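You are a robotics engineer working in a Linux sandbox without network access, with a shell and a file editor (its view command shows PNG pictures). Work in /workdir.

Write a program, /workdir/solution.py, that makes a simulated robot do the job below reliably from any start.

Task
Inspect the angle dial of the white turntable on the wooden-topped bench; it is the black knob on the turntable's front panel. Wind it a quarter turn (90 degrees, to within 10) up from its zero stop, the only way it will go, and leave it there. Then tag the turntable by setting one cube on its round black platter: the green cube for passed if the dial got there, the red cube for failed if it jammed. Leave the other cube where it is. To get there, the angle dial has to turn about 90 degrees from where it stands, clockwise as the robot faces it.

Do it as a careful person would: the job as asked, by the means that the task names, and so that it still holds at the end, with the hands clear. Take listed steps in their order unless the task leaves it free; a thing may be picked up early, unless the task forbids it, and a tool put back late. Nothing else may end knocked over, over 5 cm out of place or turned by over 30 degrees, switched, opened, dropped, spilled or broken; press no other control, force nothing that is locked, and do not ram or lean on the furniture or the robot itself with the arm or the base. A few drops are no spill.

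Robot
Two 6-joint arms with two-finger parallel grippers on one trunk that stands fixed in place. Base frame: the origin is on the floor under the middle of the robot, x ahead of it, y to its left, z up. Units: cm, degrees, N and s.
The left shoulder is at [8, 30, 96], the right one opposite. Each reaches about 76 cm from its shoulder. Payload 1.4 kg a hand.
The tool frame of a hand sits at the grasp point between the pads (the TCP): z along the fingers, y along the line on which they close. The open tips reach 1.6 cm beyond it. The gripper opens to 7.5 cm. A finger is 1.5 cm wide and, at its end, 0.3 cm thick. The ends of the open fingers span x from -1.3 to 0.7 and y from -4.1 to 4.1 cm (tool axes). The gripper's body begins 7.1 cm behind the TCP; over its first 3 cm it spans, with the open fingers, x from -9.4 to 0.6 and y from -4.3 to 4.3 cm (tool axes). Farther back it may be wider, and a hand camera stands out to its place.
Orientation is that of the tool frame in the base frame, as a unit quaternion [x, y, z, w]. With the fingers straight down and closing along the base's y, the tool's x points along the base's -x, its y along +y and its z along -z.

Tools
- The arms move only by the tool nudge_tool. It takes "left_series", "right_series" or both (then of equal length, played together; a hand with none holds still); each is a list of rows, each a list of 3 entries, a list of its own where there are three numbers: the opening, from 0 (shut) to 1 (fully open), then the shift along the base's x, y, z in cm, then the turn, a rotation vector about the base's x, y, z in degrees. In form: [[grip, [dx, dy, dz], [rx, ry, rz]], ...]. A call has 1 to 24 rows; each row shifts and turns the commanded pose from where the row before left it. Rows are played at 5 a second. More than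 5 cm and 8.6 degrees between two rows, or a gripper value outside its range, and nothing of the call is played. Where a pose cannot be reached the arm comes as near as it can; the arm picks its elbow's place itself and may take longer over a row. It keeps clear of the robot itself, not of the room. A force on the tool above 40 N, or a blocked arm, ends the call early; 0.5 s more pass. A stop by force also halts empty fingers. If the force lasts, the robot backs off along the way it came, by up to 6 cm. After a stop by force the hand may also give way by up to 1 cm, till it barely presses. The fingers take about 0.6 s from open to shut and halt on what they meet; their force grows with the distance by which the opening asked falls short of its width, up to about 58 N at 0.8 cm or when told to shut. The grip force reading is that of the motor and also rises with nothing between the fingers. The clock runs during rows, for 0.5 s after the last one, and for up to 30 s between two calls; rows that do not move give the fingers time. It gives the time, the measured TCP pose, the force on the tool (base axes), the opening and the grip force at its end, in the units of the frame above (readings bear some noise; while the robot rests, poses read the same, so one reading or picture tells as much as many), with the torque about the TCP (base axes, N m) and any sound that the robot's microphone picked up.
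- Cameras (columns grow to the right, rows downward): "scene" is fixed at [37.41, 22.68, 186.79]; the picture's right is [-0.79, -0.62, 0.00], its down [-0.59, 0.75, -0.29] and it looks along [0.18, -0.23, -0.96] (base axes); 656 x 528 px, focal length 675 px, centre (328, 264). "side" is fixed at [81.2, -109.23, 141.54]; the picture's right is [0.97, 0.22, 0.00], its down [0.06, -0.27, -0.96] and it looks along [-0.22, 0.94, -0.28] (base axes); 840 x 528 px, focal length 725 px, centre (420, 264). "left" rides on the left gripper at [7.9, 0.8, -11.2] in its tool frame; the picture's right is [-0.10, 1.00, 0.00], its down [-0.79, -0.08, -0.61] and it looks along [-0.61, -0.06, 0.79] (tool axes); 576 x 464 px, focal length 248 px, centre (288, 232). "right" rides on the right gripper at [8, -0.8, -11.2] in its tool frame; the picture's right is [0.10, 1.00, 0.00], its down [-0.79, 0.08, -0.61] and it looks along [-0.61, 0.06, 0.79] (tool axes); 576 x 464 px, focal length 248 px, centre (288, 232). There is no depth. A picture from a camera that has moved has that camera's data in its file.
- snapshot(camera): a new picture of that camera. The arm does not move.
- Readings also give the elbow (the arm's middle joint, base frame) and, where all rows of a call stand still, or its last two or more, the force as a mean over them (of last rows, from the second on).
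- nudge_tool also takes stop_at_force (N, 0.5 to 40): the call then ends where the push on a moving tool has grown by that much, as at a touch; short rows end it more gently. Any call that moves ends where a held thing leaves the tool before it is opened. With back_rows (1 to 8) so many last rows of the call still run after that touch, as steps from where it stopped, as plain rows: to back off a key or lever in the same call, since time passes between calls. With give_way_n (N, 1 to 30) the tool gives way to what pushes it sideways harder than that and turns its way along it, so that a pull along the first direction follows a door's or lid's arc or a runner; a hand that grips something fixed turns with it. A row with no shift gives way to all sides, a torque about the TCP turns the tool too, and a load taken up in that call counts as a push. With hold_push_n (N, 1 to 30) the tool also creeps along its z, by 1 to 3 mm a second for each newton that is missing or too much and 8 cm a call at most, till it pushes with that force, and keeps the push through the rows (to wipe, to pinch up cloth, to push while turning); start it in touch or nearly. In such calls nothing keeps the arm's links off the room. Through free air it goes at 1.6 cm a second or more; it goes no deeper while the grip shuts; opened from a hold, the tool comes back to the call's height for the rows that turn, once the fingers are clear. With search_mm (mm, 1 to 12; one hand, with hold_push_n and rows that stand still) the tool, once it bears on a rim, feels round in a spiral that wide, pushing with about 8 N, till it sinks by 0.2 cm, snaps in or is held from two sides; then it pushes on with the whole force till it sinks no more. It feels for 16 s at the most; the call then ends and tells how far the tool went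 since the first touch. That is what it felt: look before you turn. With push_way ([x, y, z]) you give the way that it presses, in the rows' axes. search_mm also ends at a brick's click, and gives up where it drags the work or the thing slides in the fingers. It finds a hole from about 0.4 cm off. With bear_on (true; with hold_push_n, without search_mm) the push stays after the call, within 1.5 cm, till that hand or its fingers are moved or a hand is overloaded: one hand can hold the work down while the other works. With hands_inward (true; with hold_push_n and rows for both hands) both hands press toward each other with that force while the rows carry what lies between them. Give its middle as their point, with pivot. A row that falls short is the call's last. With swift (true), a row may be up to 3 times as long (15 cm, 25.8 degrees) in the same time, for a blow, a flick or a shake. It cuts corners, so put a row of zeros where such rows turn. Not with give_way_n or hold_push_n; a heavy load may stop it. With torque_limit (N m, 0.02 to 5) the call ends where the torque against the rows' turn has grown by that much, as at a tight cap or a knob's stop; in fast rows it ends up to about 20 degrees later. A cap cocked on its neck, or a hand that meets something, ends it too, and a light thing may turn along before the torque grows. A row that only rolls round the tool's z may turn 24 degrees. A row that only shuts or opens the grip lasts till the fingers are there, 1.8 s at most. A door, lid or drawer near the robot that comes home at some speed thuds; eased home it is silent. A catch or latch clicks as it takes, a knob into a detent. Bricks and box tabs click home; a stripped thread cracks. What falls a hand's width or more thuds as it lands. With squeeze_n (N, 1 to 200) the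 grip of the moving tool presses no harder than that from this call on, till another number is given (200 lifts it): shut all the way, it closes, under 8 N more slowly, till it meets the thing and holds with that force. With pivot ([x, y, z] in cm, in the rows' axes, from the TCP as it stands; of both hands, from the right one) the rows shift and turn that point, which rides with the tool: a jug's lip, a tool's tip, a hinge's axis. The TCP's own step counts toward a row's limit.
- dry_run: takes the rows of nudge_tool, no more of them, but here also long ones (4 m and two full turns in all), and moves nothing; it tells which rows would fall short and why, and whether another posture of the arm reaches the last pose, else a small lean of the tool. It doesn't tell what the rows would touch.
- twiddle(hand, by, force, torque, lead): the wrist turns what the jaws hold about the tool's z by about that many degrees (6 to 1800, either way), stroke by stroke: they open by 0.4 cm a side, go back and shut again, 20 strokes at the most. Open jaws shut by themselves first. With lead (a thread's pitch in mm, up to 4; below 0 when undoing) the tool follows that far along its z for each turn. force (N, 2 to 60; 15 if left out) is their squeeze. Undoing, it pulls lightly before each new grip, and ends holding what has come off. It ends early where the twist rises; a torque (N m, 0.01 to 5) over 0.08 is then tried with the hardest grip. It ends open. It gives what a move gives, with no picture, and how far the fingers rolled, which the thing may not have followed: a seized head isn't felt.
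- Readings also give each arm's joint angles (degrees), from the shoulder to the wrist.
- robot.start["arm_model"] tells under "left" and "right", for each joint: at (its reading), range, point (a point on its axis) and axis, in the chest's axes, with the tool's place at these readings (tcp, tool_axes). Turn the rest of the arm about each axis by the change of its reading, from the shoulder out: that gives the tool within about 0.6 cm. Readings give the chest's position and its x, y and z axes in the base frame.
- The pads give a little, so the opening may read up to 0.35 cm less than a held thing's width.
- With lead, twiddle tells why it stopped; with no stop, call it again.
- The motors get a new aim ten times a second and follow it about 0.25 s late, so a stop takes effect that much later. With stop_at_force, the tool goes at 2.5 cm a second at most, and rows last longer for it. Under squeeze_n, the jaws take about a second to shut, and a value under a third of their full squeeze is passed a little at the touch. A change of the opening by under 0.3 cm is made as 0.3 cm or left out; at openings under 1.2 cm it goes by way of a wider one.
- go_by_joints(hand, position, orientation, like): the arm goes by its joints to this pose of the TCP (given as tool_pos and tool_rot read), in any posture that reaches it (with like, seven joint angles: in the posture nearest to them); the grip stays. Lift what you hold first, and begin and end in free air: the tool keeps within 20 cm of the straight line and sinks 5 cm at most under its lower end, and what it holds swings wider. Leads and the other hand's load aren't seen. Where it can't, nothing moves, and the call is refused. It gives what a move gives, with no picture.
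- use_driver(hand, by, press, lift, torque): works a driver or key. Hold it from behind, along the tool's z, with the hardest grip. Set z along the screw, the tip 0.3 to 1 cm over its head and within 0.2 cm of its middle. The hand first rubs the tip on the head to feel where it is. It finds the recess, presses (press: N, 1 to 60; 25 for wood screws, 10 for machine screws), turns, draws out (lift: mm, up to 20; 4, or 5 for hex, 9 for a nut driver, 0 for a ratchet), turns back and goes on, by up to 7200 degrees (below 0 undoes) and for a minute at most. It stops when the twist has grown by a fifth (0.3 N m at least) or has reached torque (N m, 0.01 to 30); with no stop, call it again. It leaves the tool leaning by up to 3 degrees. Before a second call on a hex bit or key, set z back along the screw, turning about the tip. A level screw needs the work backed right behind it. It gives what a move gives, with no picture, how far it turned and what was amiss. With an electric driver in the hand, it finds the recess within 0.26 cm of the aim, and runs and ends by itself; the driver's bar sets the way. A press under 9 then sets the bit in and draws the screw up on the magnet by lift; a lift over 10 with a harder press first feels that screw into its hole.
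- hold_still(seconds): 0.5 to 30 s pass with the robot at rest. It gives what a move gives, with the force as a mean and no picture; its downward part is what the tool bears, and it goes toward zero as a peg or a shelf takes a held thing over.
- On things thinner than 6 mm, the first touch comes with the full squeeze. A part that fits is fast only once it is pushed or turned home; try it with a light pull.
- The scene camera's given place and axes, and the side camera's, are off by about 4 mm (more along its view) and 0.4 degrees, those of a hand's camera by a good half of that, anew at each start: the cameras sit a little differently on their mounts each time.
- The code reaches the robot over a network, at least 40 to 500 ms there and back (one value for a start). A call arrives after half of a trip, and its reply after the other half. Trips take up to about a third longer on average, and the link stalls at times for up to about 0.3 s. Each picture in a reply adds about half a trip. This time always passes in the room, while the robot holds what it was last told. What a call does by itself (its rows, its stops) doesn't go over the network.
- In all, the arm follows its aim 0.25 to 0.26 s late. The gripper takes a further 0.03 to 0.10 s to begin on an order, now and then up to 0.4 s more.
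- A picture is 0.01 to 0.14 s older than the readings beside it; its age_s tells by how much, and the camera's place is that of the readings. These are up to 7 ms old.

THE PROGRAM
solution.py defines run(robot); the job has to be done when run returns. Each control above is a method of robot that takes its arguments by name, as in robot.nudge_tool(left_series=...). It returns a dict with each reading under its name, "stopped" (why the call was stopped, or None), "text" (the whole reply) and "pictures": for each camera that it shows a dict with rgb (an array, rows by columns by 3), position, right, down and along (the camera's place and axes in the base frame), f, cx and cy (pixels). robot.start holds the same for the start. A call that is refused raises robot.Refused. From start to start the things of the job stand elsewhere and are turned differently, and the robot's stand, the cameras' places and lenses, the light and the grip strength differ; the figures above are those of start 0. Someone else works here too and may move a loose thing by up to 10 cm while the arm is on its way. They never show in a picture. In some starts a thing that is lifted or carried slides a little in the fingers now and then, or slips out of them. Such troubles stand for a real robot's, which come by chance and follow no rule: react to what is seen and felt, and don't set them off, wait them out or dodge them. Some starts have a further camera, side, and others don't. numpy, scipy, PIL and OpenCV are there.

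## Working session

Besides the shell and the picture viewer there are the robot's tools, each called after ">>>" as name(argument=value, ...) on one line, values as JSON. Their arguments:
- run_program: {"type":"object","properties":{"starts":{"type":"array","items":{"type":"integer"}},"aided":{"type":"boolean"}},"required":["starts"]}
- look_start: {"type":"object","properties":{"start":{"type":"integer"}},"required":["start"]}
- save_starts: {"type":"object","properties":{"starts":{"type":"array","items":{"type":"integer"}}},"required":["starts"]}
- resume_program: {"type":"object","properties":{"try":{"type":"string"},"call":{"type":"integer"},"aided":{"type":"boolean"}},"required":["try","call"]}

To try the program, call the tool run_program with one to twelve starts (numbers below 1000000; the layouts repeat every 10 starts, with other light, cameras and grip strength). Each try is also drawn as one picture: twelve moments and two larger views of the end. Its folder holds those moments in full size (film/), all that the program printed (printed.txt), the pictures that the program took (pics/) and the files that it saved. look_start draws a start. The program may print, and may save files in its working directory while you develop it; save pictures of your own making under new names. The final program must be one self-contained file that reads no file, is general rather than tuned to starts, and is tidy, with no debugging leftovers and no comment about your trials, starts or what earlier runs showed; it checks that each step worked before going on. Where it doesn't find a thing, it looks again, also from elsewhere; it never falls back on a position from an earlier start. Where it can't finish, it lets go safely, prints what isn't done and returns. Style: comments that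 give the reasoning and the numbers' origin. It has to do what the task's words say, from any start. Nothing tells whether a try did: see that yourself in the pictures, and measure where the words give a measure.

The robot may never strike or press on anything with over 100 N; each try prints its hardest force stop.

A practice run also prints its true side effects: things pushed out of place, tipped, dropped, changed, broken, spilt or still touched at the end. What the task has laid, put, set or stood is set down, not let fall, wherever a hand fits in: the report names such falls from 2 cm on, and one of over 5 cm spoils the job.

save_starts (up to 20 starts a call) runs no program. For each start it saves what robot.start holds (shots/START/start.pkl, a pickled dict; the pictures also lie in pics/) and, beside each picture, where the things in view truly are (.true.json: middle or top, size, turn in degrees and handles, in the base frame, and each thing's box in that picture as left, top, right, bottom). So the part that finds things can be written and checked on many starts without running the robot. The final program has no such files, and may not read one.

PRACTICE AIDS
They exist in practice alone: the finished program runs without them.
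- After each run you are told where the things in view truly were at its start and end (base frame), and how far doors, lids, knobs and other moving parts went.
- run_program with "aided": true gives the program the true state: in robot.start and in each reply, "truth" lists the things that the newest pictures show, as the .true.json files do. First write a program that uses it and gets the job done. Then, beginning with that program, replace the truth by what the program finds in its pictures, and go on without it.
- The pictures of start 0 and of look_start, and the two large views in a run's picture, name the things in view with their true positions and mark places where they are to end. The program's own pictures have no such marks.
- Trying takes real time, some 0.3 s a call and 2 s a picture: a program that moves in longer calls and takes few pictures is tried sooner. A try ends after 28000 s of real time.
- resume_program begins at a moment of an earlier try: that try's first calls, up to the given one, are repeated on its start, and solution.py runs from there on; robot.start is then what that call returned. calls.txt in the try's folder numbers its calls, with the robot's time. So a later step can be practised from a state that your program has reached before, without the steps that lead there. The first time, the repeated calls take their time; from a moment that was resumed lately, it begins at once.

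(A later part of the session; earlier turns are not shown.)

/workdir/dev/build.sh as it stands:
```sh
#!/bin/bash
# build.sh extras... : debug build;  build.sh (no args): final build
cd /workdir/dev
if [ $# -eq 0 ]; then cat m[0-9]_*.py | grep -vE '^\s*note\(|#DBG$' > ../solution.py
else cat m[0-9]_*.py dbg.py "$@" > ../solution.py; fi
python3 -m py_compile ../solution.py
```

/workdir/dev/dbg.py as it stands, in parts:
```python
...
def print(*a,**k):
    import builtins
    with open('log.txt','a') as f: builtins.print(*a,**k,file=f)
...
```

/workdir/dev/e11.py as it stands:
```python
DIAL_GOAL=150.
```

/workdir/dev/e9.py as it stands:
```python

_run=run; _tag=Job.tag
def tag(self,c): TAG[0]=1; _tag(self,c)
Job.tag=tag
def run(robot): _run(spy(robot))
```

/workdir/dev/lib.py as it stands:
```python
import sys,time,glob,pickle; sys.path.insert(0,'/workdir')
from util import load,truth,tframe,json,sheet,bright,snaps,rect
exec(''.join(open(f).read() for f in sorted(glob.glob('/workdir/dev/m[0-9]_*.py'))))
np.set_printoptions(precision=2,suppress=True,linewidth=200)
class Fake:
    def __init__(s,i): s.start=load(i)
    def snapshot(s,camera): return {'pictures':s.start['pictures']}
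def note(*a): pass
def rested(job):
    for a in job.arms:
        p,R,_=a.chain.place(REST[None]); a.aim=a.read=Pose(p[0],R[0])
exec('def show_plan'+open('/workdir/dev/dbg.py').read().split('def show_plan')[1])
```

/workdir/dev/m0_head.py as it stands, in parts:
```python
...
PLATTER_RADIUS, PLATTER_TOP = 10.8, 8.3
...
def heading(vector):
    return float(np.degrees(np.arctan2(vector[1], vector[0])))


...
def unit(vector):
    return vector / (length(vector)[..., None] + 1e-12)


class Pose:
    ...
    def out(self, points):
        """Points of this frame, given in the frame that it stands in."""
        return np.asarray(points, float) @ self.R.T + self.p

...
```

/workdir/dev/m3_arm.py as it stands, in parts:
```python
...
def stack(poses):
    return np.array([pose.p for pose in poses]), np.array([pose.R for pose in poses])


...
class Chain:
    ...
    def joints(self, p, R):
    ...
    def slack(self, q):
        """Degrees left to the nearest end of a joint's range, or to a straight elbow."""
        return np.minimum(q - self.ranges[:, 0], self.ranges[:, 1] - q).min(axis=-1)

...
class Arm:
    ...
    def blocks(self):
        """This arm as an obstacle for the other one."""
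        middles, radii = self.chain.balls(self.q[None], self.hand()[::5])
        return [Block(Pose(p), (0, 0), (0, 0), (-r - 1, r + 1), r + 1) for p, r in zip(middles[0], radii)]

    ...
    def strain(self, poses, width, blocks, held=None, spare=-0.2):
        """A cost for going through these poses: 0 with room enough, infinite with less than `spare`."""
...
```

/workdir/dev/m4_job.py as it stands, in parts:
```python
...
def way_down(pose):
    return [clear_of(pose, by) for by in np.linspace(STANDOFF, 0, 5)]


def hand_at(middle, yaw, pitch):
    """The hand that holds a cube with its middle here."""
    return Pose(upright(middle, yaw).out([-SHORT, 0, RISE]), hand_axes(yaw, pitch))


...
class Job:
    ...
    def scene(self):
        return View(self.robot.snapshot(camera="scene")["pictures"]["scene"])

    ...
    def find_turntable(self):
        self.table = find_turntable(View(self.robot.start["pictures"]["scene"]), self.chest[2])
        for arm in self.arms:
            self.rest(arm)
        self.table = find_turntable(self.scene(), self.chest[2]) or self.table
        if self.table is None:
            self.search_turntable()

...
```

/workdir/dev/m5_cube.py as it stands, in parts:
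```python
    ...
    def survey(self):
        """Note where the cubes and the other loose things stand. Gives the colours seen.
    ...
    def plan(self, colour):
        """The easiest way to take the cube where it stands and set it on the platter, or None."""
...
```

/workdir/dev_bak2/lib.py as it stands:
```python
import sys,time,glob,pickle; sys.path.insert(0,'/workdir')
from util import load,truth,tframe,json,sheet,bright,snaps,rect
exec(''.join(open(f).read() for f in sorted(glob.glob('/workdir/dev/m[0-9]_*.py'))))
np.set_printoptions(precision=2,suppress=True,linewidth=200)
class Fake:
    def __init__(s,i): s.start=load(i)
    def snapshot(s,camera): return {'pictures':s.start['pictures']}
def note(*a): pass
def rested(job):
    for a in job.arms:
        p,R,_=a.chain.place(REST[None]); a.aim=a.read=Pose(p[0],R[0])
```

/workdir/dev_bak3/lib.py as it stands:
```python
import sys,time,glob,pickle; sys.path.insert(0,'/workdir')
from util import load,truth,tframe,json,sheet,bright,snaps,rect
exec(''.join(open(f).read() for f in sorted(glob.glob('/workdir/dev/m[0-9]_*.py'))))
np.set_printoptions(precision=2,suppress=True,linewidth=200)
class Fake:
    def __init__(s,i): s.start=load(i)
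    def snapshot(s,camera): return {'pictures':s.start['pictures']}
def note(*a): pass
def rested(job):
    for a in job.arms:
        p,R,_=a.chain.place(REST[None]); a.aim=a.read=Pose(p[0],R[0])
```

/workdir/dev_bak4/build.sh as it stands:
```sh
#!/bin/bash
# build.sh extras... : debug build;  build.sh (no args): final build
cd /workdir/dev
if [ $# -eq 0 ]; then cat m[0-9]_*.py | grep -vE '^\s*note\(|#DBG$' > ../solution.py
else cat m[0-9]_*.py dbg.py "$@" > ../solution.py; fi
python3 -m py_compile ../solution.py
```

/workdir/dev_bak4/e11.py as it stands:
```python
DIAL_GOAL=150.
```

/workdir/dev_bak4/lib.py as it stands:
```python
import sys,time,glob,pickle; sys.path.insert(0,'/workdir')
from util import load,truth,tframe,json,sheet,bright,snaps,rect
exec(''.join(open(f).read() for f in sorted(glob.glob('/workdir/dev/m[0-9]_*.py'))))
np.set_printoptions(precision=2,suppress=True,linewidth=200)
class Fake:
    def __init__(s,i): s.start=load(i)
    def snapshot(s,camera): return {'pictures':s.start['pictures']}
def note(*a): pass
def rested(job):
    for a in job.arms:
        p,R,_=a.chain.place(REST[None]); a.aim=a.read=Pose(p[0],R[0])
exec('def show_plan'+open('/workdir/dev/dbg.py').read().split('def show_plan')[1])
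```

View /workdir/runs/031_start2009/film.png

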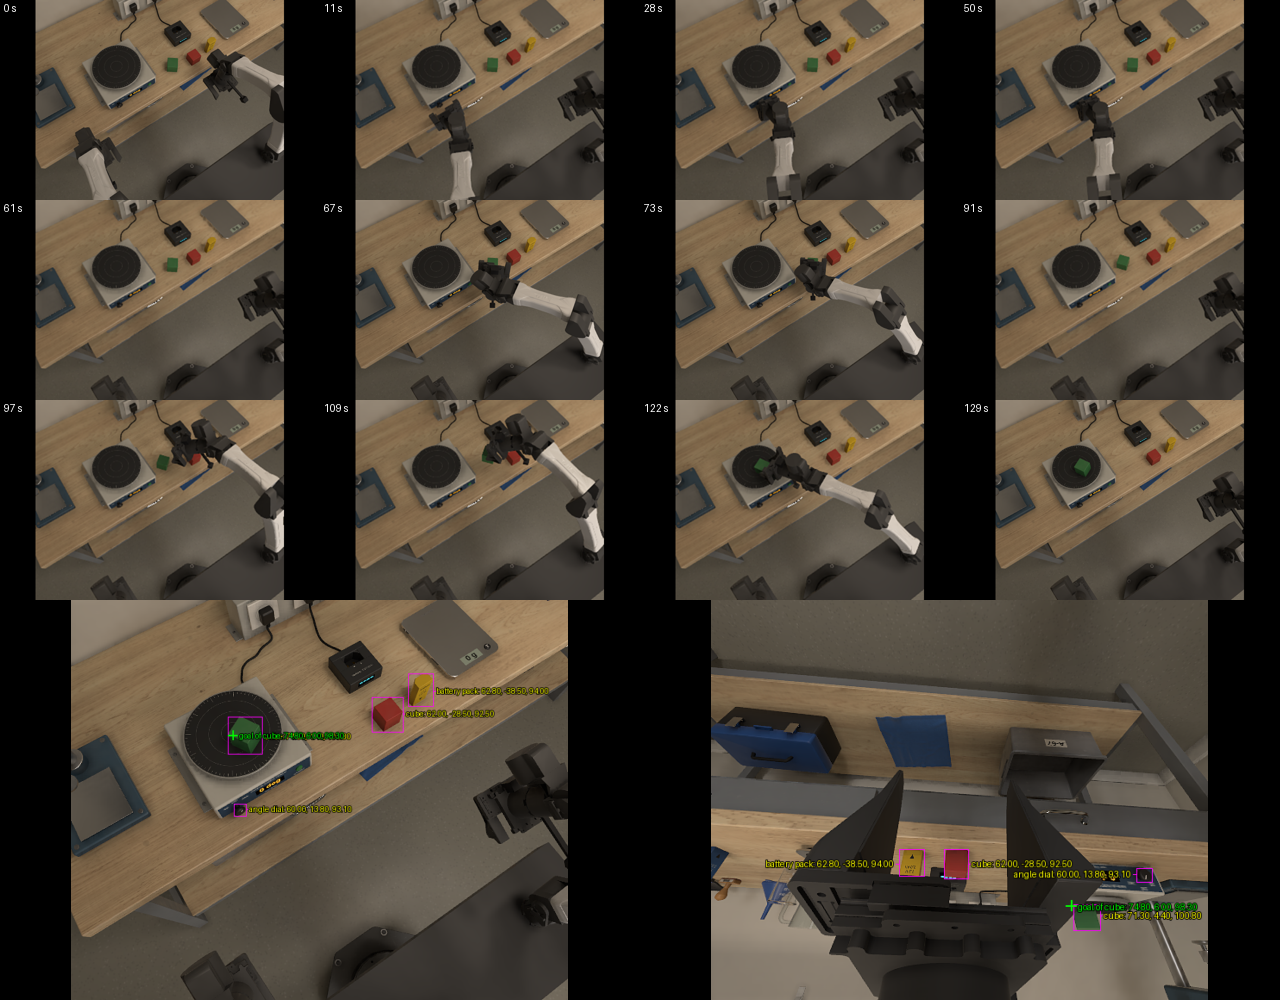

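```bash
cd /workdir; cat > /tmp/t2.py <<'E'
exec(open('/workdir/dev/lib.py').read())
for i in (1000,1010,1003,1008,1009):
    job=Job(Fake(i)); job.table=find_turntable(job.scene(),96.); _p=print; print=lambda *a,**k:None; job.survey(); print=_p; rested(job)
    print(i,end=' '); job.plan('green')
a=job.arms[1]; T=job.table
middle=T.out([0,0,PLATTER_TOP+2.5]); ahead=unit((middle-a.chain.foot)*[1,1,0]); print(a.chain.ranges)
for pitch in (12,16,20,24):
  for aside in (0,12,-12):
    print(pitch,aside,[ (round(a.chain.slack(a.chain.joints(*stack(way_down(hand_at(middle-off*ahead,heading(ahead)+aside,pitch))))).min()), round(a.strain(way_down(hand_at(middle-off*ahead,heading(ahead)+aside,pitch)),7.5,job.blocks(a)),1)) for off in range(0,7)])
E
python3 /tmp/t2.py | sed 's/np.float64//g'; grep -h "released" runs/019_start11[0389]/log.txt runs/028_start1010/log.txt runs/030_start1020/log.txt| sed -E 's/ +/ /g'; grep -h "^plan" runs/019_start11[0389]/log.txt runs/028_start1010/log.txt runs/030_start1020/log.txt
```

```text
1000 plan right cost 28.9 cube [-12.63 -17.22   2.5 ] yaw 20 pitch 12>12>12 w 6.4 shift [ 2. -4.] place [-5.17 -2.59 11.5 ] slack [46, 26, 30]
1010 plan right cost 29.5 cube [-12.87 -17.21   2.5 ] yaw 20 pitch 12>12>12 w 6.4 shift [ 2. -4.] place [-5.23 -2.47 11.5 ] slack [47, 25, 30]
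1003 plan left cost 33.1 cube [-12.44 -22.36   2.5 ] yaw -15 pitch 12>12>16 w 7.5 shift [-0.  4.] place [-3.63  1.07 11.5 ] slack [28, 22, 43]
1008 plan left cost 10.8 cube [-12.77 -22.1    2.5 ] yaw -20 pitch 12>12>16 w 7.5 shift [-0.  2.] place [-3.62  1.13 11.5 ] slack [38, 25, 43]
1009 plan right cost 26.2 cube [-10.7  -23.56   2.5 ] yaw -37 pitch 28>23>12 w 7.5 shift [0. 0.] place [-5.66 -2.74 11.5 ] slack [34, 26, 32]
[[-148.    173.  ]
 [ -88.    118.  ]
 [  13.75  175.  ]
 [ -88.     88.  ]
 [ -88.     88.  ]
 [-118.    118.  ]]
12 0 [(-13, inf), (-9, inf), (-4, inf), (2, inf), (22, inf), (31, (21.1)), (38, 0.0)]
12 12 [(-15, inf), (-11, inf), (-6, inf), (-2, inf), (16, inf), (27, inf), (35, (35.7))]
12 -12 [(-15, inf), (-11, inf), (-6, inf), (-2, inf), (16, (9.3)), (27, (0.3)), (35, 0.0)]
16 0 [(-18, inf), (-14, inf), (-9, inf), (-5, inf), (-1, inf), (20, (4.1)), (30, 0.0)]
16 12 [(-21, inf), (-16, inf), (-11, inf), (-7, inf), (-3, inf), (13, inf), (25, (28.2))]
16 -12 [(-21, inf), (-16, inf), (-11, inf), (-7, inf), (-3, inf), (13, (7.6)), (25, (1.3))]
20 0 [(-24, inf), (-20, inf), (-15, inf), (-11, inf), (-6, inf), (-2, inf), (15, (6.5))]
20 12 [(-26, inf), (-22, inf), (-17, inf), (-13, inf), (-8, inf), (-4, inf), (1, inf)]
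20 -12 [(-26, inf), (-22, inf), (-17, inf), (-13, inf), (-8, inf), (-4, inf), (1, inf)]
24 0 [(-31, inf), (-26, inf), (-22, inf), (-17, inf), (-13, inf), (-8, inf), (-4, inf)]
24 12 [(-33, inf), (-28, inf), (-24, inf), (-19, inf), (-15, inf), (-10, inf), (-6, inf)]
24 -12 [(-33, inf), (-28, inf), (-24, inf), (-19, inf), (-15, inf), (-10, inf), (-6, inf)]
 111.5 r released p [ 70.03 3.01 102.95] err [-0.21 -0.89 0.87 0.35 -0.38 -2.16] lead [ 0.22 -0.06 0.87 0.69 -1.23 -0.01] F [-1.3 -0.2 -0.3] w 7.46 0.2 ([70.5, 4.5, 100.8], 15.0, 0)
 106.9 r released p [ 69.78 3.48 102.52] err [ 0.75 -0.9 -1.88 -2.6 0.85 1.15] lead [ 0.12 0.12 0.34 0.41 -0.54 -0.06] F [-7.3 -5.3 -1.9] w 7.47 0.1 ([70.7, 4.1, 100.8], 107.0, 0)
 102.5 l released p [ 71.7 7.08 101.9 ] err [-0.08 -0.2 0.79 -2.34 0.95 0.39] lead [-0.08 0.17 -0.8 0.56 0.91 0.11] F [-2.5 0.8 -0.6] w 7.47 0.1 ([72.4, 7.1, 100.8], 172.0, 0)
 96.7 l released p [ 71.23 6.87 102.12] err [ 0.6 0.28 -0.75 0.07 0.92 -0.28] lead [ 0.02 0.11 0.36 0.11 0.17 -0.04] F [-1. 1.5 -0.4] w 7.5 0.0 ([72.0, 6.6, 100.8], 80.0, 0)
 122.4 r released p [ 70.19 3.46 101.4 ] err [ 0.4 -0.75 -0.75 0.43 -0.77 -0.85] lead [ 0.35 0.12 0.72 0.75 -1.36 -0.44] F [4.7 3.3 1.8] w 7.47 0.1 ([70.1, 4.8, 100.8], 15.0, 0)
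 73.4 r released p [ 62.48 -12.3 92.27] err [ 0.99 -0.97 -0.61 0.48 -1.03 -0.92] lead [-0.2 0.25 -0.27 -0.01 0.61 0.13] F [ 1.2 0.7 -0.3] w 6.36 0.1 ([62.3, -10.9, 92.5], 19.0, 0)
 123.1 r released p [ 70.58 2.42 101.45] err [ 0.94 -0.67 -0.57 -0.43 0.46 -2.78] lead [-0.14 0.22 -0.12 -0.24 0.75 0.06] F [ 1.1 0.7 -0.4] w 7.48 0.0 ([71.1, 4.0, 100.8], 15.0, 0)
plan right cost 30.5 cube [-12.72 -17.14   2.5 ] yaw 20 pitch 12>12>12 w 6.4 shift [ 2. -4.] place [-4.77 -2.27 11.5 ] slack [46, 23, 29]
plan right cost 24.8 cube [-12.6  -22.34   2.5 ] yaw -3 pitch 12>12>12 w 7.5 shift [ 2. -0.] place [-4.78 -2.25 11.5 ] slack [47, 23, 28]
plan left cost 14.2 cube [-12.73 -21.87   2.5 ] yaw -21 pitch 16>16>16 w 7.5 shift [-2.  4.] place [-3.62  1.12 11.5 ] slack [29, 26, 39]
plan left cost 24.3 cube [-10.81 -23.42   2.5 ] yaw -25 pitch 12>12>16 w 7.5 shift [-2.  4.] place [-3.62  1.12 11.5 ] slack [20, 16, 40]
plan right cost 17.6 cube [-12.47 -18.23   2.5 ] yaw 21 pitch 12>12>12 w 7.5 shift [ 2. -2.] place [-5.17 -2.59 11.5 ] slack [46, 24, 28]
plan NONE
plan NONE
plan right cost 22.3 cube [-11.   -22.08   2.5 ] yaw 3 pitch 12>12>12 w 6.4 shift [0. 0.] place [-5.68 -2.7  11.5 ] slack [49, 25, 29]
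plan right cost 22.3 cube [-11.   -22.08   2.5 ] yaw 3 pitch 12>12>12 w 6.4 shift [0. 0.] place [-5.68 -2.7  11.5 ] slack [49, 25, 29]
plan right cost 34.2 cube [-12.9  -17.15   2.5 ] yaw 20 pitch 12>12>12 w 6.4 shift [ 2. -4.] place [-5.68 -2.7  11.5 ] slack [47, 25, 29]
plan right cost 43.0 cube [-12.56 -17.     2.5 ] yaw 19 pitch 24>24>12 w 6.4 shift [ 2. -4.] place [-5.68 -2.7  11.5 ] slack [66, 24, 29]
```

>>> run_program(starts=[3110,3221,3332,3443,3554,3665,3776,3887,3998,4109])

```text
start 3110: the program ran to its end; ended at 139 s after 91 calls; force stops 0; side effects: none; picture: runs/032_start3110/film.png
truly, at the start (base frame, cm): angle dial middle [60.0, 13.8, 93.1], turned to -0.0 degrees (shut 0.0, open 120.0); cube middle [62.0, -11.1, 92.5], turned 20.0 degrees; turntable top top [74.8, 6.0, 98.3], turned -180.0 degrees; cube middle [58.8, -26.0, 92.5], turned -180.0 degrees; battery pack middle [59.6, -36.0, 94.0], turned -87.0 degrees; turntable start button middle [61.3, -2.7, 93.8], slid to -0.0 (shut 0.0, open 0.2); battery charger middle [77.8, -30.0, 92.1], turned -90.0 degrees; kitchen scale middle [72.8, -57.0, 90.9], turned -88.0 degrees; turntable platter middle [74.8, 6.0, 97.8], turned to 0.0 degrees (shut 0.0, open 360.0)
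truly, at the end (base frame, cm): angle dial middle [60.0, 13.8, 93.1], turned to 90.3 degrees (shut 0.0, open 120.0); cube middle [70.8, 3.8, 100.8], turned 20.0 degrees; turntable top top [74.8, 6.0, 98.3], turned 180.0 degrees; cube middle [58.8, -26.0, 92.5], turned -180.0 degrees; battery pack middle [59.6, -36.0, 94.0], turned -87.0 degrees
truly, parts that move: angle dial turns from 0 (shut) to 120 (open) degrees: -0 at the start, -0 to 90.3 on the way, 90.3 at the end; turntable start button slides from 0 (shut) to 2 (open) mm: -0 at the start, -0 to -0 on the way, -0 at the end; turntable platter turns from 0 (shut) to 360 (open) degrees: 0 at the start, 0 to 0 on the way, -0 at the end; left instrument bench drawer slides from 0 (shut) to 415 (open) mm: 0 at the start, 0 to 0 on the way, 0 at the end; zero button slides from 0 (shut) to 2 (open) mm: -0 at the start, -0 to -0 on the way, -0 at the end; force probe slides from 0 (shut) to 100 (open) mm: -0 at the start, -0 to -0 on the way, -0 at the end; force gauge switch turns from -18 (shut) to 18 (open) degrees: -18 at the start, -18 to -18 on the way, -18 at the end; press lever turns from 0 (shut) to 90 (open) degrees: -0 at the start, -0 to -0 on the way, -0 at the end
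The dial got to 90 degrees.
Starting over with the cube, as the arm did not get through its move: stopped in row 12 (right hand): the held thing left the tool; the commanded pose is now the measured one.
The green cube stands on the platter.

start 3221: the program ran to its end; ended at 143 s after 84 calls; force stops 0; side effects: none; picture: runs/032_start3221/film.png
truly, at the start (base frame, cm): angle dial middle [48.6, -36.2, 93.1], turned to -0.0 degrees (shut 0.0, open 120.0); cube middle [32.1, -62.2, 92.5], turned 111.0 degrees; turntable top top [53.6, -52.2, 98.3], turned 135.0 degrees; cube middle [19.7, -68.0, 92.5], turned 135.0 degrees; turntable start button middle [37.9, -48.8, 93.8], slid to -0.0 (shut 0.0, open 0.2); battery pack middle [13.2, -75.6, 94.0], turned -132.0 degrees; battery charger middle [30.3, -79.8, 92.1], turned -135.0 degrees; turntable platter middle [53.6, -52.2, 97.8], turned to 0.0 degrees (shut 0.0, open 360.0); left instrument bench drawer middle [47.6, -57.6, 77.7], slid to 0.0 (shut 0.0, open 41.5); kitchen scale middle [7.6, -95.3, 90.9], turned -133.0 degrees; battery charger cord middle [40.8, -89.9, 90.9]
truly, at the end (base frame, cm): angle dial middle [48.6, -36.2, 93.1], turned to 89.4 degrees (shut 0.0, open 120.0); cube middle [53.7, -52.6, 100.8], turned 154.0 degrees; turntable top top [53.6, -52.2, 98.3], turned 135.0 degrees; turntable start button middle [37.9, -48.8, 93.8], slid to -0.0 (shut 0.0, open 0.2); turntable platter middle [53.6, -52.2, 97.8], turned to -0.0 degrees (shut 0.0, open 360.0); cube middle [19.7, -68.0, 92.5], turned 135.0 degrees; left instrument bench drawer middle [47.6, -57.6, 77.7], slid to 0.0 (shut 0.0, open 41.5)
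truly, parts that move: angle dial turns from 0 (shut) to 120 (open) degrees: -0 at the start, -0 to 89.4 on the way, 89.4 at the end; turntable start button slides from 0 (shut) to 2 (open) mm: -0 at the start, -0 to -0 on the way, -0 at the end; turntable platter turns from 0 (shut) to 360 (open) degrees: 0 at the start, 0 to 0 on the way, -0 at the end; left instrument bench drawer slides from 0 (shut) to 415 (open) mm: 0 at the start, 0 to 0 on the way, 0 at the end; zero button slides from 0 (shut) to 2 (open) mm: -0 at the start, -0 to -0 on the way, -0 at the end; force probe slides from 0 (shut) to 100 (open) mm: -0 at the start, -0 to -0 on the way, -0 at the end; force gauge switch turns from -18 (shut) to 18 (open) degrees: -18 at the start, -18 to -18 on the way, -18 at the end; press lever turns from 0 (shut) to 90 (open) degrees: -0 at the start, -0 to -0 on the way, -0 at the end
The dial got to 90 degrees.
The green cube stands on the platter.

start 3332: the program ran to its end; ended at 136 s after 84 calls; force stops 0; side effects: none; picture: runs/032_start3332/film.png
truly, at the start (base frame, cm): angle dial middle [50.0, 8.8, 93.1], turned to -0.0 degrees (shut 0.0, open 120.0); cube middle [56.4, -17.9, 92.5], turned 159.0 degrees; turntable top top [64.8, 1.0, 98.3], turned -180.0 degrees; cube middle [52.0, -27.0, 92.5], turned -180.0 degrees; battery pack middle [52.8, -37.0, 94.0], turned -87.0 degrees; turntable start button middle [51.3, -7.7, 93.8], slid to -0.0 (shut 0.0, open 0.2); battery charger middle [67.8, -35.0, 92.1], turned -90.0 degrees; force probe middle [69.2, 35.0, 113.0], slid to -0.0 (shut 0.0, open 10.0); force gauge switch middle [62.8, 37.2, 119.6], turned to -18.0 degrees (shut -18.0, open 18.0); turntable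 platter middle [64.8, 1.0, 97.8], turned to 0.0 degrees (shut 0.0, open 360.0); zero button middle [63.8, 32.9, 119.9], slid to -0.0 (shut 0.0, open 0.2); left instrument bench drawer middle [64.4, -7.1, 77.7], slid to 0.0 (shut 0.0, open 41.5); kitchen scale tare button middle [54.4, -67.8, 91.9], slid to -0.0 (shut 0.0, open 0.2)
truly, at the end (base frame, cm): angle dial middle [50.0, 8.8, 93.1], turned to 89.8 degrees (shut 0.0, open 120.0); cube middle [63.4, 0.3, 100.8], turned 119.0 degrees; turntable top top [64.8, 1.0, 98.3], turned -180.0 degrees; cube middle [52.0, -27.0, 92.5], turned -180.0 degrees; battery pack middle [52.8, -37.0, 94.0], turned -87.0 degrees; turntable start button middle [51.3, -7.7, 93.8], slid to -0.0 (shut 0.0, open 0.2); force gauge switch middle [62.8, 37.2, 119.6], turned to -18.0 degrees (shut -18.0, open 18.0); zero button middle [63.8, 32.9, 119.9], slid to -0.0 (shut 0.0, open 0.2); battery charger middle [67.8, -35.0, 92.1], turned -90.0 degrees
truly, parts that move: angle dial turns from 0 (shut) to 120 (open) degrees: -0 at the start, -0 to 89.8 on the way, 89.8 at the end; turntable start button slides from 0 (shut) to 2 (open) mm: -0 at the start, -0 to -0 on the way, -0 at the end; force probe slides from 0 (shut) to 100 (open) mm: -0 at the start, -0 to -0 on the way, -0 at the end; force gauge switch turns from -18 (shut) to 18 (open) degrees: -18 at the start, -18 to -18 on the way, -18 at the end; turntable platter turns from 0 (shut) to 360 (open) degrees: 0 at the start, 0 to 0 on the way, 0 at the end; zero button slides from 0 (shut) to 2 (open) mm: -0 at the start, -0 to -0 on the way, -0 at the end; left instrument bench drawer slides from 0 (shut) to 415 (open) mm: 0 at the start, 0 to 0 on the way, 0 at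 the end; kitchen scale tare button slides from 0 (shut) to 2 (open) mm: -0 at the start, -0 to -0 on the way, -0 at the end
The dial got to 89 degrees.
The green cube stands on the platter.

start 3443: the program ran to its end; ended at 104 s after 79 calls; force stops 0; side effects: none; picture: runs/032_start3443/film.png
truly, at the start (base frame, cm): angle dial middle [60.0, 13.8, 93.1], turned to -0.0 degrees (shut 0.0, open 120.0); cube middle [62.3, -16.3, 92.5], turned 100.0 degrees; turntable top top [74.8, 6.0, 98.3], turned -180.0 degrees; cube middle [58.8, -26.0, 92.5], turned -180.0 degrees; battery pack middle [59.6, -36.0, 94.0], turned -87.0 degrees; turntable start button middle [61.3, -2.7, 93.8], slid to -0.0 (shut 0.0, open 0.2); battery charger middle [77.8, -30.0, 92.1], turned -90.0 degrees; kitchen scale tare button middle [64.4, -62.8, 91.9], slid to -0.0 (shut 0.0, open 0.2); kitchen scale middle [72.8, -57.0, 90.9], turned -88.0 degrees; turntable platter middle [74.8, 6.0, 97.8], turned to 0.0 degrees (shut 0.0, open 360.0)
truly, at the end (base frame, cm): angle dial middle [60.0, 13.8, 93.1], turned to 89.7 degrees (shut 0.0, open 120.0); cube middle [69.9, 3.7, 100.8], turned 108.0 degrees; turntable top top [74.8, 6.0, 98.3], turned 180.0 degrees; cube middle [58.8, -26.0, 92.5], turned -180.0 degrees; battery pack middle [59.6, -36.0, 94.0], turned -87.0 degrees
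truly, parts that move: angle dial turns from 0 (shut) to 120 (open) degrees: -0 at the start, -0 to 89.7 on the way, 89.7 at the end; turntable start button slides from 0 (shut) to 2 (open) mm: -0 at the start, -0 to -0 on the way, -0 at the end; kitchen scale tare button slides from 0 (shut) to 2 (open) mm: -0 at the start, -0 to -0 on the way, -0 at the end; turntable platter turns from 0 (shut) to 360 (open) degrees: 0 at the start, 0 to 0 on the way, -0 at the end; left instrument bench drawer slides from 0 (shut) to 415 (open) mm: 0 at the start, 0 to 0 on the way, 0 at the end; zero button slides from 0 (shut) to 2 (open) mm: -0 at the start, -0 to -0 on the way, -0 at the end; force probe slides from 0 (shut) to 100 (open) mm: -0 at the start, -0 to -0 on the way, -0 at the end; force gauge switch turns from -18 (shut) to 18 (open) degrees: -18 at the start, -18 to -18 on the way, -18 at the end
The dial got to 90 degrees.
The green cube stands on the platter.

start 3554: the program ran to its end; ended at 124 s after 91 calls; force stops 0; side effects: none; picture: runs/032_start3554/film.png
truly, at the start (base frame, cm): angle dial middle [50.0, 8.8, 93.1], turned to -0.0 degrees (shut 0.0, open 120.0); cube middle [56.4, -20.2, 92.5], turned 128.0 degrees; turntable top top [64.8, 1.0, 98.3], turned -180.0 degrees; cube middle [52.0, -27.7, 92.5], turned -180.0 degrees; battery pack middle [52.8, -37.7, 94.0], turned -87.0 degrees; turntable start button middle [51.3, -7.7, 93.8], slid to -0.0 (shut 0.0, open 0.2); battery charger middle [67.8, -35.0, 92.1], turned -90.0 degrees; force probe middle [69.2, 35.0, 113.0], slid to -0.0 (shut 0.0, open 10.0); force gauge switch middle [62.8, 37.2, 119.6], turned to -18.0 degrees (shut -18.0, open 18.0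); zero button middle [63.8, 32.9, 119.9], slid to -0.0 (shut 0.0, open 0.2); turntable platter middle [64.8, 1.0, 97.8], turned to 0.0 degrees (shut 0.0, open 360.0); left instrument bench drawer middle [64.4, -7.1, 77.7], slid to 0.0 (shut 0.0, open 41.5)
truly, at the end (base frame, cm): angle dial middle [50.0, 8.8, 93.1], turned to 90.6 degrees (shut 0.0, open 120.0); cube middle [64.1, 0.3, 100.8], turned 118.0 degrees; cube middle [51.9, -27.7, 92.5], turned -180.0 degrees; battery pack middle [52.8, -37.7, 94.0], turned -87.0 degrees; turntable start button middle [51.3, -7.7, 93.8], slid to -0.0 (shut 0.0, open 0.2); force gauge switch middle [62.8, 37.2, 119.6], turned to -18.0 degrees (shut -18.0, open 18.0); battery charger middle [67.8, -35.0, 92.1], turned -90.0 degrees; zero button middle [63.8, 32.9, 119.9], slid to -0.0 (shut 0.0, open 0.2)
truly, parts that move: angle dial turns from 0 (shut) to 120 (open) degrees: -0 at the start, -0 to 90.6 on the way, 90.6 at the end; turntable start button slides from 0 (shut) to 2 (open) mm: -0 at the start, -0 to -0 on the way, -0 at the end; force probe slides from 0 (shut) to 100 (open) mm: -0 at the start, -0 to -0 on the way, -0 at the end; force gauge switch turns from -18 (shut) to 18 (open) degrees: -18 at the start, -18 to -18 on the way, -18 at the end; zero button slides from 0 (shut) to 2 (open) mm: -0 at the start, -0 to -0 on the way, -0 at the end; turntable platter turns from 0 (shut) to 360 (open) degrees: 0 at the start, 0 to 0 on the way, -0 at the end; left instrument bench drawer slides from 0 (shut) to 415 (open) mm: 0 at the start, 0 to 0 on the way, 0 at the end; press lever turns from 0 (shut) to 90 (open) degrees: -0 at the start, -0 to -0 on the way, -0 at the end
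The dial got to 91 degrees.
Starting over with the cube, as the arm did not get through its move: stopped in row 10 (right hand): the held thing left the tool; the commanded pose is now the measured one.
The green cube stands on the platter.

start 3665: the program ran to its end; ended at 120 s after 77 calls; force stops 0; side effects: none; picture: runs/032_start3665/film.png
truly, at the start (base frame, cm): angle dial middle [48.6, -29.1, 93.1], turned to -0.0 degrees (shut 0.0, open 120.0); cube middle [34.2, -54.0, 92.5], turned -82.0 degrees; turntable top top [53.6, -45.1, 98.3], turned 135.0 degrees; turntable start button middle [37.9, -41.7, 93.8], slid to -0.0 (shut 0.0, open 0.2); left instrument bench drawer middle [47.6, -50.6, 77.7], slid to 0.0 (shut 0.0, open 41.5); cube middle [19.4, -56.2, 92.5], turned 135.0 degrees; turntable platter middle [53.6, -45.1, 97.8], turned to 0.0 degrees (shut 0.0, open 360.0); battery pack middle [12.9, -63.9, 94.0], turned -132.0 degrees; battery charger middle [30.3, -72.7, 92.1], turned -135.0 degrees
truly, at the end (base frame, cm): angle dial middle [48.6, -29.1, 93.1], turned to 90.6 degrees (shut 0.0, open 120.0); cube middle [54.2, -45.3, 100.8], turned -96.0 degrees; turntable top top [53.6, -45.1, 98.3], turned 135.0 degrees; turntable start button middle [37.9, -41.7, 93.8], slid to -0.0 (shut 0.0, open 0.2); cube middle [19.4, -56.2, 92.5], turned 135.0 degrees; turntable platter middle [53.6, -45.1, 97.8], turned to -0.0 degrees (shut 0.0, open 360.0); battery pack middle [12.9, -63.9, 94.0], turned -132.0 degrees; left instrument bench drawer middle [47.6, -50.6, 77.7], slid to 0.0 (shut 0.0, open 41.5); battery charger middle [30.3, -72.7, 92.1], turned -135.0 degrees
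truly, parts that move: angle dial turns from 0 (shut) to 120 (open) degrees: -0 at the start, -0 to 90.6 on the way, 90.6 at the end; turntable start button slides from 0 (shut) to 2 (open) mm: -0 at the start, -0 to -0 on the way, -0 at the end; left instrument bench drawer slides from 0 (shut) to 415 (open) mm: 0 at the start, 0 to 0 on the way, 0 at the end; turntable platter turns from 0 (shut) to 360 (open) degrees: 0 at the start, 0 to 0 on the way, -0 at the end; zero button slides from 0 (shut) to 2 (open) mm: -0 at the start, -0 to -0 on the way, -0 at the end; force probe slides from 0 (shut) to 100 (open) mm: -0 at the start, -0 to -0 on the way, -0 at the end; force gauge switch turns from -18 (shut) to 18 (open) degrees: -18 at the start, -18 to -18 on the way, -18 at the end; press lever turns from 0 (shut) to 90 (open) degrees: -0 at the start, -0 to -0 on the way, -0 at the end
The dial got to 90 degrees.
The green cube stands on the platter.

start 3776: the program ran to its end; ended at 138 s after 79 calls; force stops 0; side effects: none; picture: runs/032_start3776/film.png
truly, at the start (base frame, cm): angle dial middle [60.0, 3.8, 93.1], turned to -0.0 degrees (shut 0.0, open 120.0); cube middle [64.8, -26.1, 92.5], turned -20.0 degrees; turntable top top [74.8, -4.0, 98.3], turned -180.0 degrees; cube middle [62.0, -41.9, 92.5], turned -180.0 degrees; turntable start button middle [61.3, -12.7, 93.8], slid to -0.0 (shut 0.0, open 0.2); battery pack middle [62.8, -51.9, 94.0], turned -87.0 degrees; battery charger middle [77.8, -40.0, 92.1], turned -90.0 degrees; left instrument bench drawer middle [74.4, -12.1, 77.7], slid to 0.0 (shut 0.0, open 41.5); turntable platter middle [74.8, -4.0, 97.8], turned to 0.0 degrees (shut 0.0, open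 360.0)
truly, at the end (base frame, cm): angle dial middle [60.0, 3.8, 93.1], turned to 90.1 degrees (shut 0.0, open 120.0); cube middle [72.1, -4.7, 100.8], turned 8.0 degrees; turntable top top [74.8, -4.0, 98.3], turned -180.0 degrees; cube middle [62.0, -41.9, 92.5], turned -180.0 degrees; turntable start button middle [61.3, -12.7, 93.8], slid to -0.0 (shut 0.0, open 0.2); battery pack middle [62.8, -51.9, 94.0], turned -87.0 degrees
truly, parts that move: angle dial turns from 0 (shut) to 120 (open) degrees: -0 at the start, -0 to 90.1 on the way, 90.1 at the end; turntable start button slides from 0 (shut) to 2 (open) mm: -0 at the start, -0 to -0 on the way, -0 at the end; left instrument bench drawer slides from 0 (shut) to 415 (open) mm: 0 at the start, 0 to 0 on the way, 0 at the end; turntable platter turns from 0 (shut) to 360 (open) degrees: 0 at the start, 0 to 0 on the way, 0 at the end; zero button slides from 0 (shut) to 2 (open) mm: -0 at the start, -0 to -0 on the way, -0 at the end; force probe slides from 0 (shut) to 100 (open) mm: -0 at the start, -0 to -0 on the way, -0 at the end; force gauge switch turns from -18 (shut) to 18 (open) degrees: -18 at the start, -18 to -18 on the way, -18 at the end; press lever turns from 0 (shut) to 90 (open) degrees: -0 at the start, -0 to -0 on the way, -0 at the end
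The dial got to 90 degrees.
The green cube stands on the platter.

start 3887: the program ran to its end; ended at 104 s after 78 calls; force stops 0; side effects: none; picture: runs/032_start3887/film.png
truly, at the start (base frame, cm): angle dial middle [50.0, 13.8, 93.1], turned to -0.0 degrees (shut 0.0, open 120.0); cube middle [52.6, -16.3, 92.5], turned -102.0 degrees; turntable top top [64.8, 6.0, 98.3], turned -180.0 degrees; cube middle [48.2, -26.0, 92.5], turned -180.0 degrees; battery pack middle [49.0, -36.0, 94.0], turned -87.0 degrees; turntable start button middle [51.3, -2.7, 93.8], slid to -0.0 (shut 0.0, open 0.2); turntable platter middle [64.8, 6.0, 97.8], turned to 0.0 degrees (shut 0.0, open 360.0); battery charger middle [67.8, -30.0, 92.1], turned -90.0 degrees; force probe middle [69.2, 40.0, 113.0], slid to -0.0 (shut 0.0, open 10.0); zero button middle [63.8, 37.9, 119.9], slid to -0.0 (shut 0.0, open 0.2); force gauge switch middle [62.8, 42.2, 119.6], turned to -18.0 degrees (shut -18.0, open 18.0); kitchen scale middle [62.8, -57.0, 90.9], turned -88.0 degrees; left instrument bench drawer middle [64.4, -2.1, 77.7], slid to 0.0 (shut 0.0, open 41.5)
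truly, at the end (base frame, cm): angle dial middle [50.0, 13.8, 93.1], turned to 90.2 degrees (shut 0.0, open 120.0); cube middle [65.2, 5.4, 100.8], turned -100.0 degrees; turntable top top [64.8, 6.0, 98.3], turned 180.0 degrees; cube middle [48.2, -26.0, 92.5], turned -180.0 degrees; battery pack middle [49.0, -36.0, 94.0], turned -87.0 degrees; turntable start button middle [51.3, -2.7, 93.8], slid to -0.0 (shut 0.0, open 0.2); battery charger middle [67.8, -30.0, 92.1], turned -90.0 degrees; zero button middle [63.8, 37.9, 119.9], slid to -0.0 (shut 0.0, open 0.2); force gauge switch middle [62.8, 42.2, 119.6], turned to -18.0 degrees (shut -18.0, open 18.0)
truly, parts that move: angle dial turns from 0 (shut) to 120 (open) degrees: -0 at the start, -0 to 90.2 on the way, 90.2 at the end; turntable start button slides from 0 (shut) to 2 (open) mm: -0 at the start, -0 to -0 on the way, -0 at the end; turntable platter turns from 0 (shut) to 360 (open) degrees: 0 at the start, 0 to 0 on the way, -0 at the end; force probe slides from 0 (shut) to 100 (open) mm: -0 at the start, -0 to -0 on the way, -0 at the end; zero button slides from 0 (shut) to 2 (open) mm: -0 at the start, -0 to -0 on the way, -0 at the end; force gauge switch turns from -18 (shut) to 18 (open) degrees: -18 at the start, -18 to -18 on the way, -18 at the end; left instrument bench drawer slides from 0 (shut) to 415 (open) mm: 0 at the start, 0 to 0 on the way, 0 at the end; press lever turns from 0 (shut) to 90 (open) degrees: -0 at the start, -0 to -0 on the way, -0 at the end
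The dial got to 90 degrees.
The green cube stands on the platter.

start 3998: the program ran to its end; ended at 122 s after 83 calls; force stops 0; side effects: none; picture: runs/032_start3998/film.png
truly, at the start (base frame, cm): angle dial middle [60.0, 13.8, 93.1], turned to -0.0 degrees (shut 0.0, open 120.0); cube middle [62.2, -16.0, 92.5], turned 160.0 degrees; turntable top top [74.8, 6.0, 98.3], turned -180.0 degrees; cube middle [59.7, -26.0, 92.5], turned -180.0 degrees; battery pack middle [60.5, -36.0, 94.0], turned -87.0 degrees; turntable start button middle [61.3, -2.7, 93.8], slid to -0.0 (shut 0.0, open 0.2); battery charger middle [77.8, -30.0, 92.1], turned -90.0 degrees; kitchen scale tare button middle [64.4, -62.8, 91.9], slid to -0.0 (shut 0.0, open 0.2); kitchen scale middle [72.8, -57.0, 90.9], turned -88.0 degrees; turntable platter middle [74.8, 6.0, 97.8], turned to 0.0 degrees (shut 0.0, open 360.0)
truly, at the end (base frame, cm): angle dial middle [60.0, 13.8, 93.1], turned to 89.6 degrees (shut 0.0, open 120.0); cube middle [72.5, 7.0, 100.8], turned 173.0 degrees; turntable top top [74.8, 6.0, 98.3], turned 180.0 degrees; cube middle [59.7, -26.0, 92.5], turned -180.0 degrees; battery pack middle [60.5, -36.0, 94.0], turned -87.0 degrees
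truly, parts that move: angle dial turns from 0 (shut) to 120 (open) degrees: -0 at the start, -0 to 89.6 on the way, 89.6 at the end; turntable start button slides from 0 (shut) to 2 (open) mm: -0 at the start, -0 to -0 on the way, -0 at the end; kitchen scale tare button slides from 0 (shut) to 2 (open) mm: -0 at the start, -0 to -0 on the way, -0 at the end; turntable platter turns from 0 (shut) to 360 (open) degrees: 0 at the start, 0 to 0 on the way, -0 at the end; left instrument bench drawer slides from 0 (shut) to 415 (open) mm: 0 at the start, 0 to 0 on the way, 0 at the end; zero button slides from 0 (shut) to 2 (open) mm: -0 at the start, -0 to -0 on the way, -0 at the end; force probe slides from 0 (shut) to 100 (open) mm: -0 at the start, -0 to -0 on the way, -0 at the end; force gauge switch turns from -18 (shut) to 18 (open) degrees: -18 at the start, -18 to -18 on the way, -18 at the end
The dial got to 89 degrees.
The green cube stands on the platter.

start 4109: the program ran to its end; ended at 119 s after 76 calls; force stops 0; side effects: none; picture: runs/032_start4109/film.png
truly, at the start (base frame, cm): angle dial middle [60.0, 13.8, 93.1], turned to -0.0 degrees (shut 0.0, open 120.0); cube middle [64.1, -17.5, 92.5], turned 53.0 degrees; turntable top top [74.8, 6.0, 98.3], turned -180.0 degrees; cube middle [62.0, -28.5, 92.5], turned -180.0 degrees; battery pack middle [62.8, -38.5, 94.0], turned -87.0 degrees; turntable start button middle [61.3, -2.7, 93.8], slid to -0.0 (shut 0.0, open 0.2); battery charger middle [77.8, -30.0, 92.1], turned -90.0 degrees; kitchen scale tare button middle [64.4, -62.8, 91.9], slid to -0.0 (shut 0.0, open 0.2); kitchen scale middle [72.8, -57.0, 90.9], turned -88.0 degrees; turntable platter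 middle [74.8, 6.0, 97.8], turned to 0.0 degrees (shut 0.0, open 360.0)
truly, at the end (base frame, cm): angle dial middle [60.0, 13.8, 93.1], turned to 89.1 degrees (shut 0.0, open 120.0); cube middle [71.0, 4.6, 100.8], turned 105.0 degrees; turntable top top [74.8, 6.0, 98.3], turned 180.0 degrees; cube middle [62.0, -28.5, 92.5], turned -180.0 degrees; battery pack middle [62.8, -38.5, 94.0], turned -87.0 degrees
truly, parts that move: angle dial turns from 0 (shut) to 120 (open) degrees: -0 at the start, -0 to 89.1 on the way, 89.1 at the end; turntable start button slides from 0 (shut) to 2 (open) mm: -0 at the start, -0 to -0 on the way, -0 at the end; kitchen scale tare button slides from 0 (shut) to 2 (open) mm: -0 at the start, -0 to -0 on the way, -0 at the end; turntable platter turns from 0 (shut) to 360 (open) degrees: 0 at the start, 0 to 0 on the way, -0 at the end; left instrument bench drawer slides from 0 (shut) to 415 (open) mm: 0 at the start, 0 to 0 on the way, 0 at the end; zero button slides from 0 (shut) to 2 (open) mm: -0 at the start, -0 to -0 on the way, -0 at the end; force probe slides from 0 (shut) to 100 (open) mm: -0 at the start, -0 to -0 on the way, -0 at the end; force gauge switch turns from -18 (shut) to 18 (open) degrees: -18 at the start, -18 to -18 on the way, -18 at the end
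The dial got to 90 degrees.
The green cube stands on the platter.
```

```bash
cd /workdir; cp solution.py final_v1.py; dev/build.sh e9.py e11.py
```

```text
(no output)
```

>>> run_program(starts=[16,1006,1029], aided=true)

```text
start 16: the program ran to its end; ended at 165 s after 132 calls; force stops 0; side effects: cube red was pushed out of place; picture: runs/033_start16/film.png
truly, at the start (base frame, cm): angle dial middle [60.0, 3.8, 93.1], turned to -0.0 degrees (shut 0.0, open 120.0); cube middle [64.8, -26.1, 92.5], turned -20.0 degrees; turntable top top [74.8, -4.0, 98.3], turned -180.0 degrees; cube middle [62.0, -41.9, 92.5], turned -180.0 degrees; turntable start button middle [61.3, -12.7, 93.8], slid to -0.0 (shut 0.0, open 0.2); battery pack middle [62.8, -51.9, 94.0], turned -87.0 degrees; battery charger middle [77.8, -40.0, 92.1], turned -90.0 degrees; left instrument bench drawer middle [74.4, -12.1, 77.7], slid to 0.0 (shut 0.0, open 41.5); turntable platter middle [74.8, -4.0, 97.8], turned to 0.0 degrees (shut 0.0, open 360.0)
truly, at the end (base frame, cm): angle dial middle [60.0, 3.8, 93.1], turned to 119.3 degrees (shut 0.0, open 120.0); cube middle [64.8, -26.1, 92.5], turned -20.0 degrees; turntable top top [74.8, -4.0, 98.3], turned -180.0 degrees; turntable start button middle [61.3, -12.7, 93.8], slid to -0.0 (shut 0.0, open 0.2); battery pack middle [62.8, -51.9, 94.0], turned -87.0 degrees
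truly, parts that move: angle dial turns from 0 (shut) to 120 (open) degrees: -0 at the start, -0 to 120 on the way, 119.3 at the end; turntable start button slides from 0 (shut) to 2 (open) mm: -0 at the start, -0 to -0 on the way, -0 at the end; left instrument bench drawer slides from 0 (shut) to 415 (open) mm: 0 at the start, 0 to 0 on the way, 0 at the end; turntable platter turns from 0 (shut) to 360 (open) degrees: 0 at the start, 0 to 0 on the way, 0 at the end; force probe slides from 0 (shut) to 100 (open) mm: -0 at the start, -0 to -0 on the way, -0 at the end; force gauge switch turns from -18 (shut) to 18 (open) degrees: -18 at the start, -18 to -18 on the way, -18 at the end; zero button slides from 0 (shut) to 2 (open) mm: -0 at the start, -0 to -0 on the way, -0 at the end; press lever turns from 0 (shut) to 90 (open) degrees: -0 at the start, -0 to -0 on the way, -0 at the end

start 1006: the program ran to its end; ended at 189 s after 135 calls; force stops 0; side effects: cube red was pushed out of place; picture: runs/033_start1006/film.png
truly, at the start (base frame, cm): angle dial middle [60.0, 3.8, 93.1], turned to -0.0 degrees (shut 0.0, open 120.0); cube middle [64.8, -26.1, 92.5], turned -20.0 degrees; turntable top top [74.8, -4.0, 98.3], turned -180.0 degrees; cube middle [62.0, -41.9, 92.5], turned -180.0 degrees; turntable start button middle [61.3, -12.7, 93.8], slid to -0.0 (shut 0.0, open 0.2); battery pack middle [62.8, -51.9, 94.0], turned -87.0 degrees; battery charger middle [77.8, -40.0, 92.1], turned -90.0 degrees; left instrument bench drawer middle [74.4, -12.1, 77.7], slid to 0.0 (shut 0.0, open 41.5); turntable platter middle [74.8, -4.0, 97.8], turned to 0.0 degrees (shut 0.0, open 360.0)
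truly, at the end (base frame, cm): angle dial middle [60.0, 3.8, 93.1], turned to 119.7 degrees (shut 0.0, open 120.0); cube middle [64.8, -26.1, 92.5], turned -20.0 degrees; turntable top top [74.8, -4.0, 98.3], turned -180.0 degrees; turntable start button middle [61.3, -12.7, 93.8], slid to -0.0 (shut 0.0, open 0.2); battery pack middle [62.8, -51.9, 94.0], turned -87.0 degrees
truly, parts that move: angle dial turns from 0 (shut) to 120 (open) degrees: -0 at the start, -0 to 120 on the way, 119.7 at the end; turntable start button slides from 0 (shut) to 2 (open) mm: -0 at the start, -0 to -0 on the way, -0 at the end; left instrument bench drawer slides from 0 (shut) to 415 (open) mm: 0 at the start, 0 to 0 on the way, 0 at the end; turntable platter turns from 0 (shut) to 360 (open) degrees: 0 at the start, 0 to 0 on the way, 0 at the end; force probe slides from 0 (shut) to 100 (open) mm: -0 at the start, -0 to -0 on the way, -0 at the end; force gauge switch turns from -18 (shut) to 18 (open) degrees: -18 at the start, -18 to -18 on the way, -18 at the end; zero button slides from 0 (shut) to 2 (open) mm: -0 at the start, -0 to -0 on the way, -0 at the end; press lever turns from 0 (shut) to 90 (open) degrees: -0 at the start, -0 to -0 on the way, -0 at the end

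start 1029: the program ran to its end; ended at 214 s after 142 calls; force stops 0; side effects: cube red was pushed out of place; picture: runs/033_start1029/film.png
truly, at the start (base frame, cm): angle dial middle [60.0, 13.8, 93.1], turned to -0.0 degrees (shut 0.0, open 120.0); cube middle [64.1, -17.5, 92.5], turned 53.0 degrees; turntable top top [74.8, 6.0, 98.3], turned -180.0 degrees; cube middle [62.0, -28.5, 92.5], turned -180.0 degrees; battery pack middle [62.8, -38.5, 94.0], turned -87.0 degrees; turntable start button middle [61.3, -2.7, 93.8], slid to -0.0 (shut 0.0, open 0.2); battery charger middle [77.8, -30.0, 92.1], turned -90.0 degrees; kitchen scale middle [72.8, -57.0, 90.9], turned -88.0 degrees; turntable platter middle [74.8, 6.0, 97.8], turned to 0.0 degrees (shut 0.0, open 360.0)
truly, at the end (base frame, cm): angle dial middle [60.0, 13.8, 93.1], turned to 119.5 degrees (shut 0.0, open 120.0); cube middle [64.1, -17.5, 92.5], turned 53.0 degrees; turntable top top [74.8, 6.0, 98.3], turned -180.0 degrees; battery pack middle [62.8, -38.5, 94.0], turned -87.0 degrees
truly, parts that move: angle dial turns from 0 (shut) to 120 (open) degrees: -0 at the start, -0 to 120 on the way, 119.5 at the end; turntable start button slides from 0 (shut) to 2 (open) mm: -0 at the start, -0 to -0 on the way, -0 at the end; turntable platter turns from 0 (shut) to 360 (open) degrees: 0 at the start, 0 to 0 on the way, 0 at the end; left instrument bench drawer slides from 0 (shut) to 415 (open) mm: 0 at the start, 0 to 0 on the way, 0 at the end; zero button slides from 0 (shut) to 2 (open) mm: -0 at the start, -0 to -0 on the way, -0 at the end; force probe slides from 0 (shut) to 100 (open) mm: -0 at the start, -0 to -0 on the way, -0 at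 the end; force gauge switch turns from -18 (shut) to 18 (open) degrees: -18 at the start, -18 to -18 on the way, -18 at the end; press lever turns from 0 (shut) to 90 (open) degrees: -0 at the start, -0 to -0 on the way, -0 at the end
```

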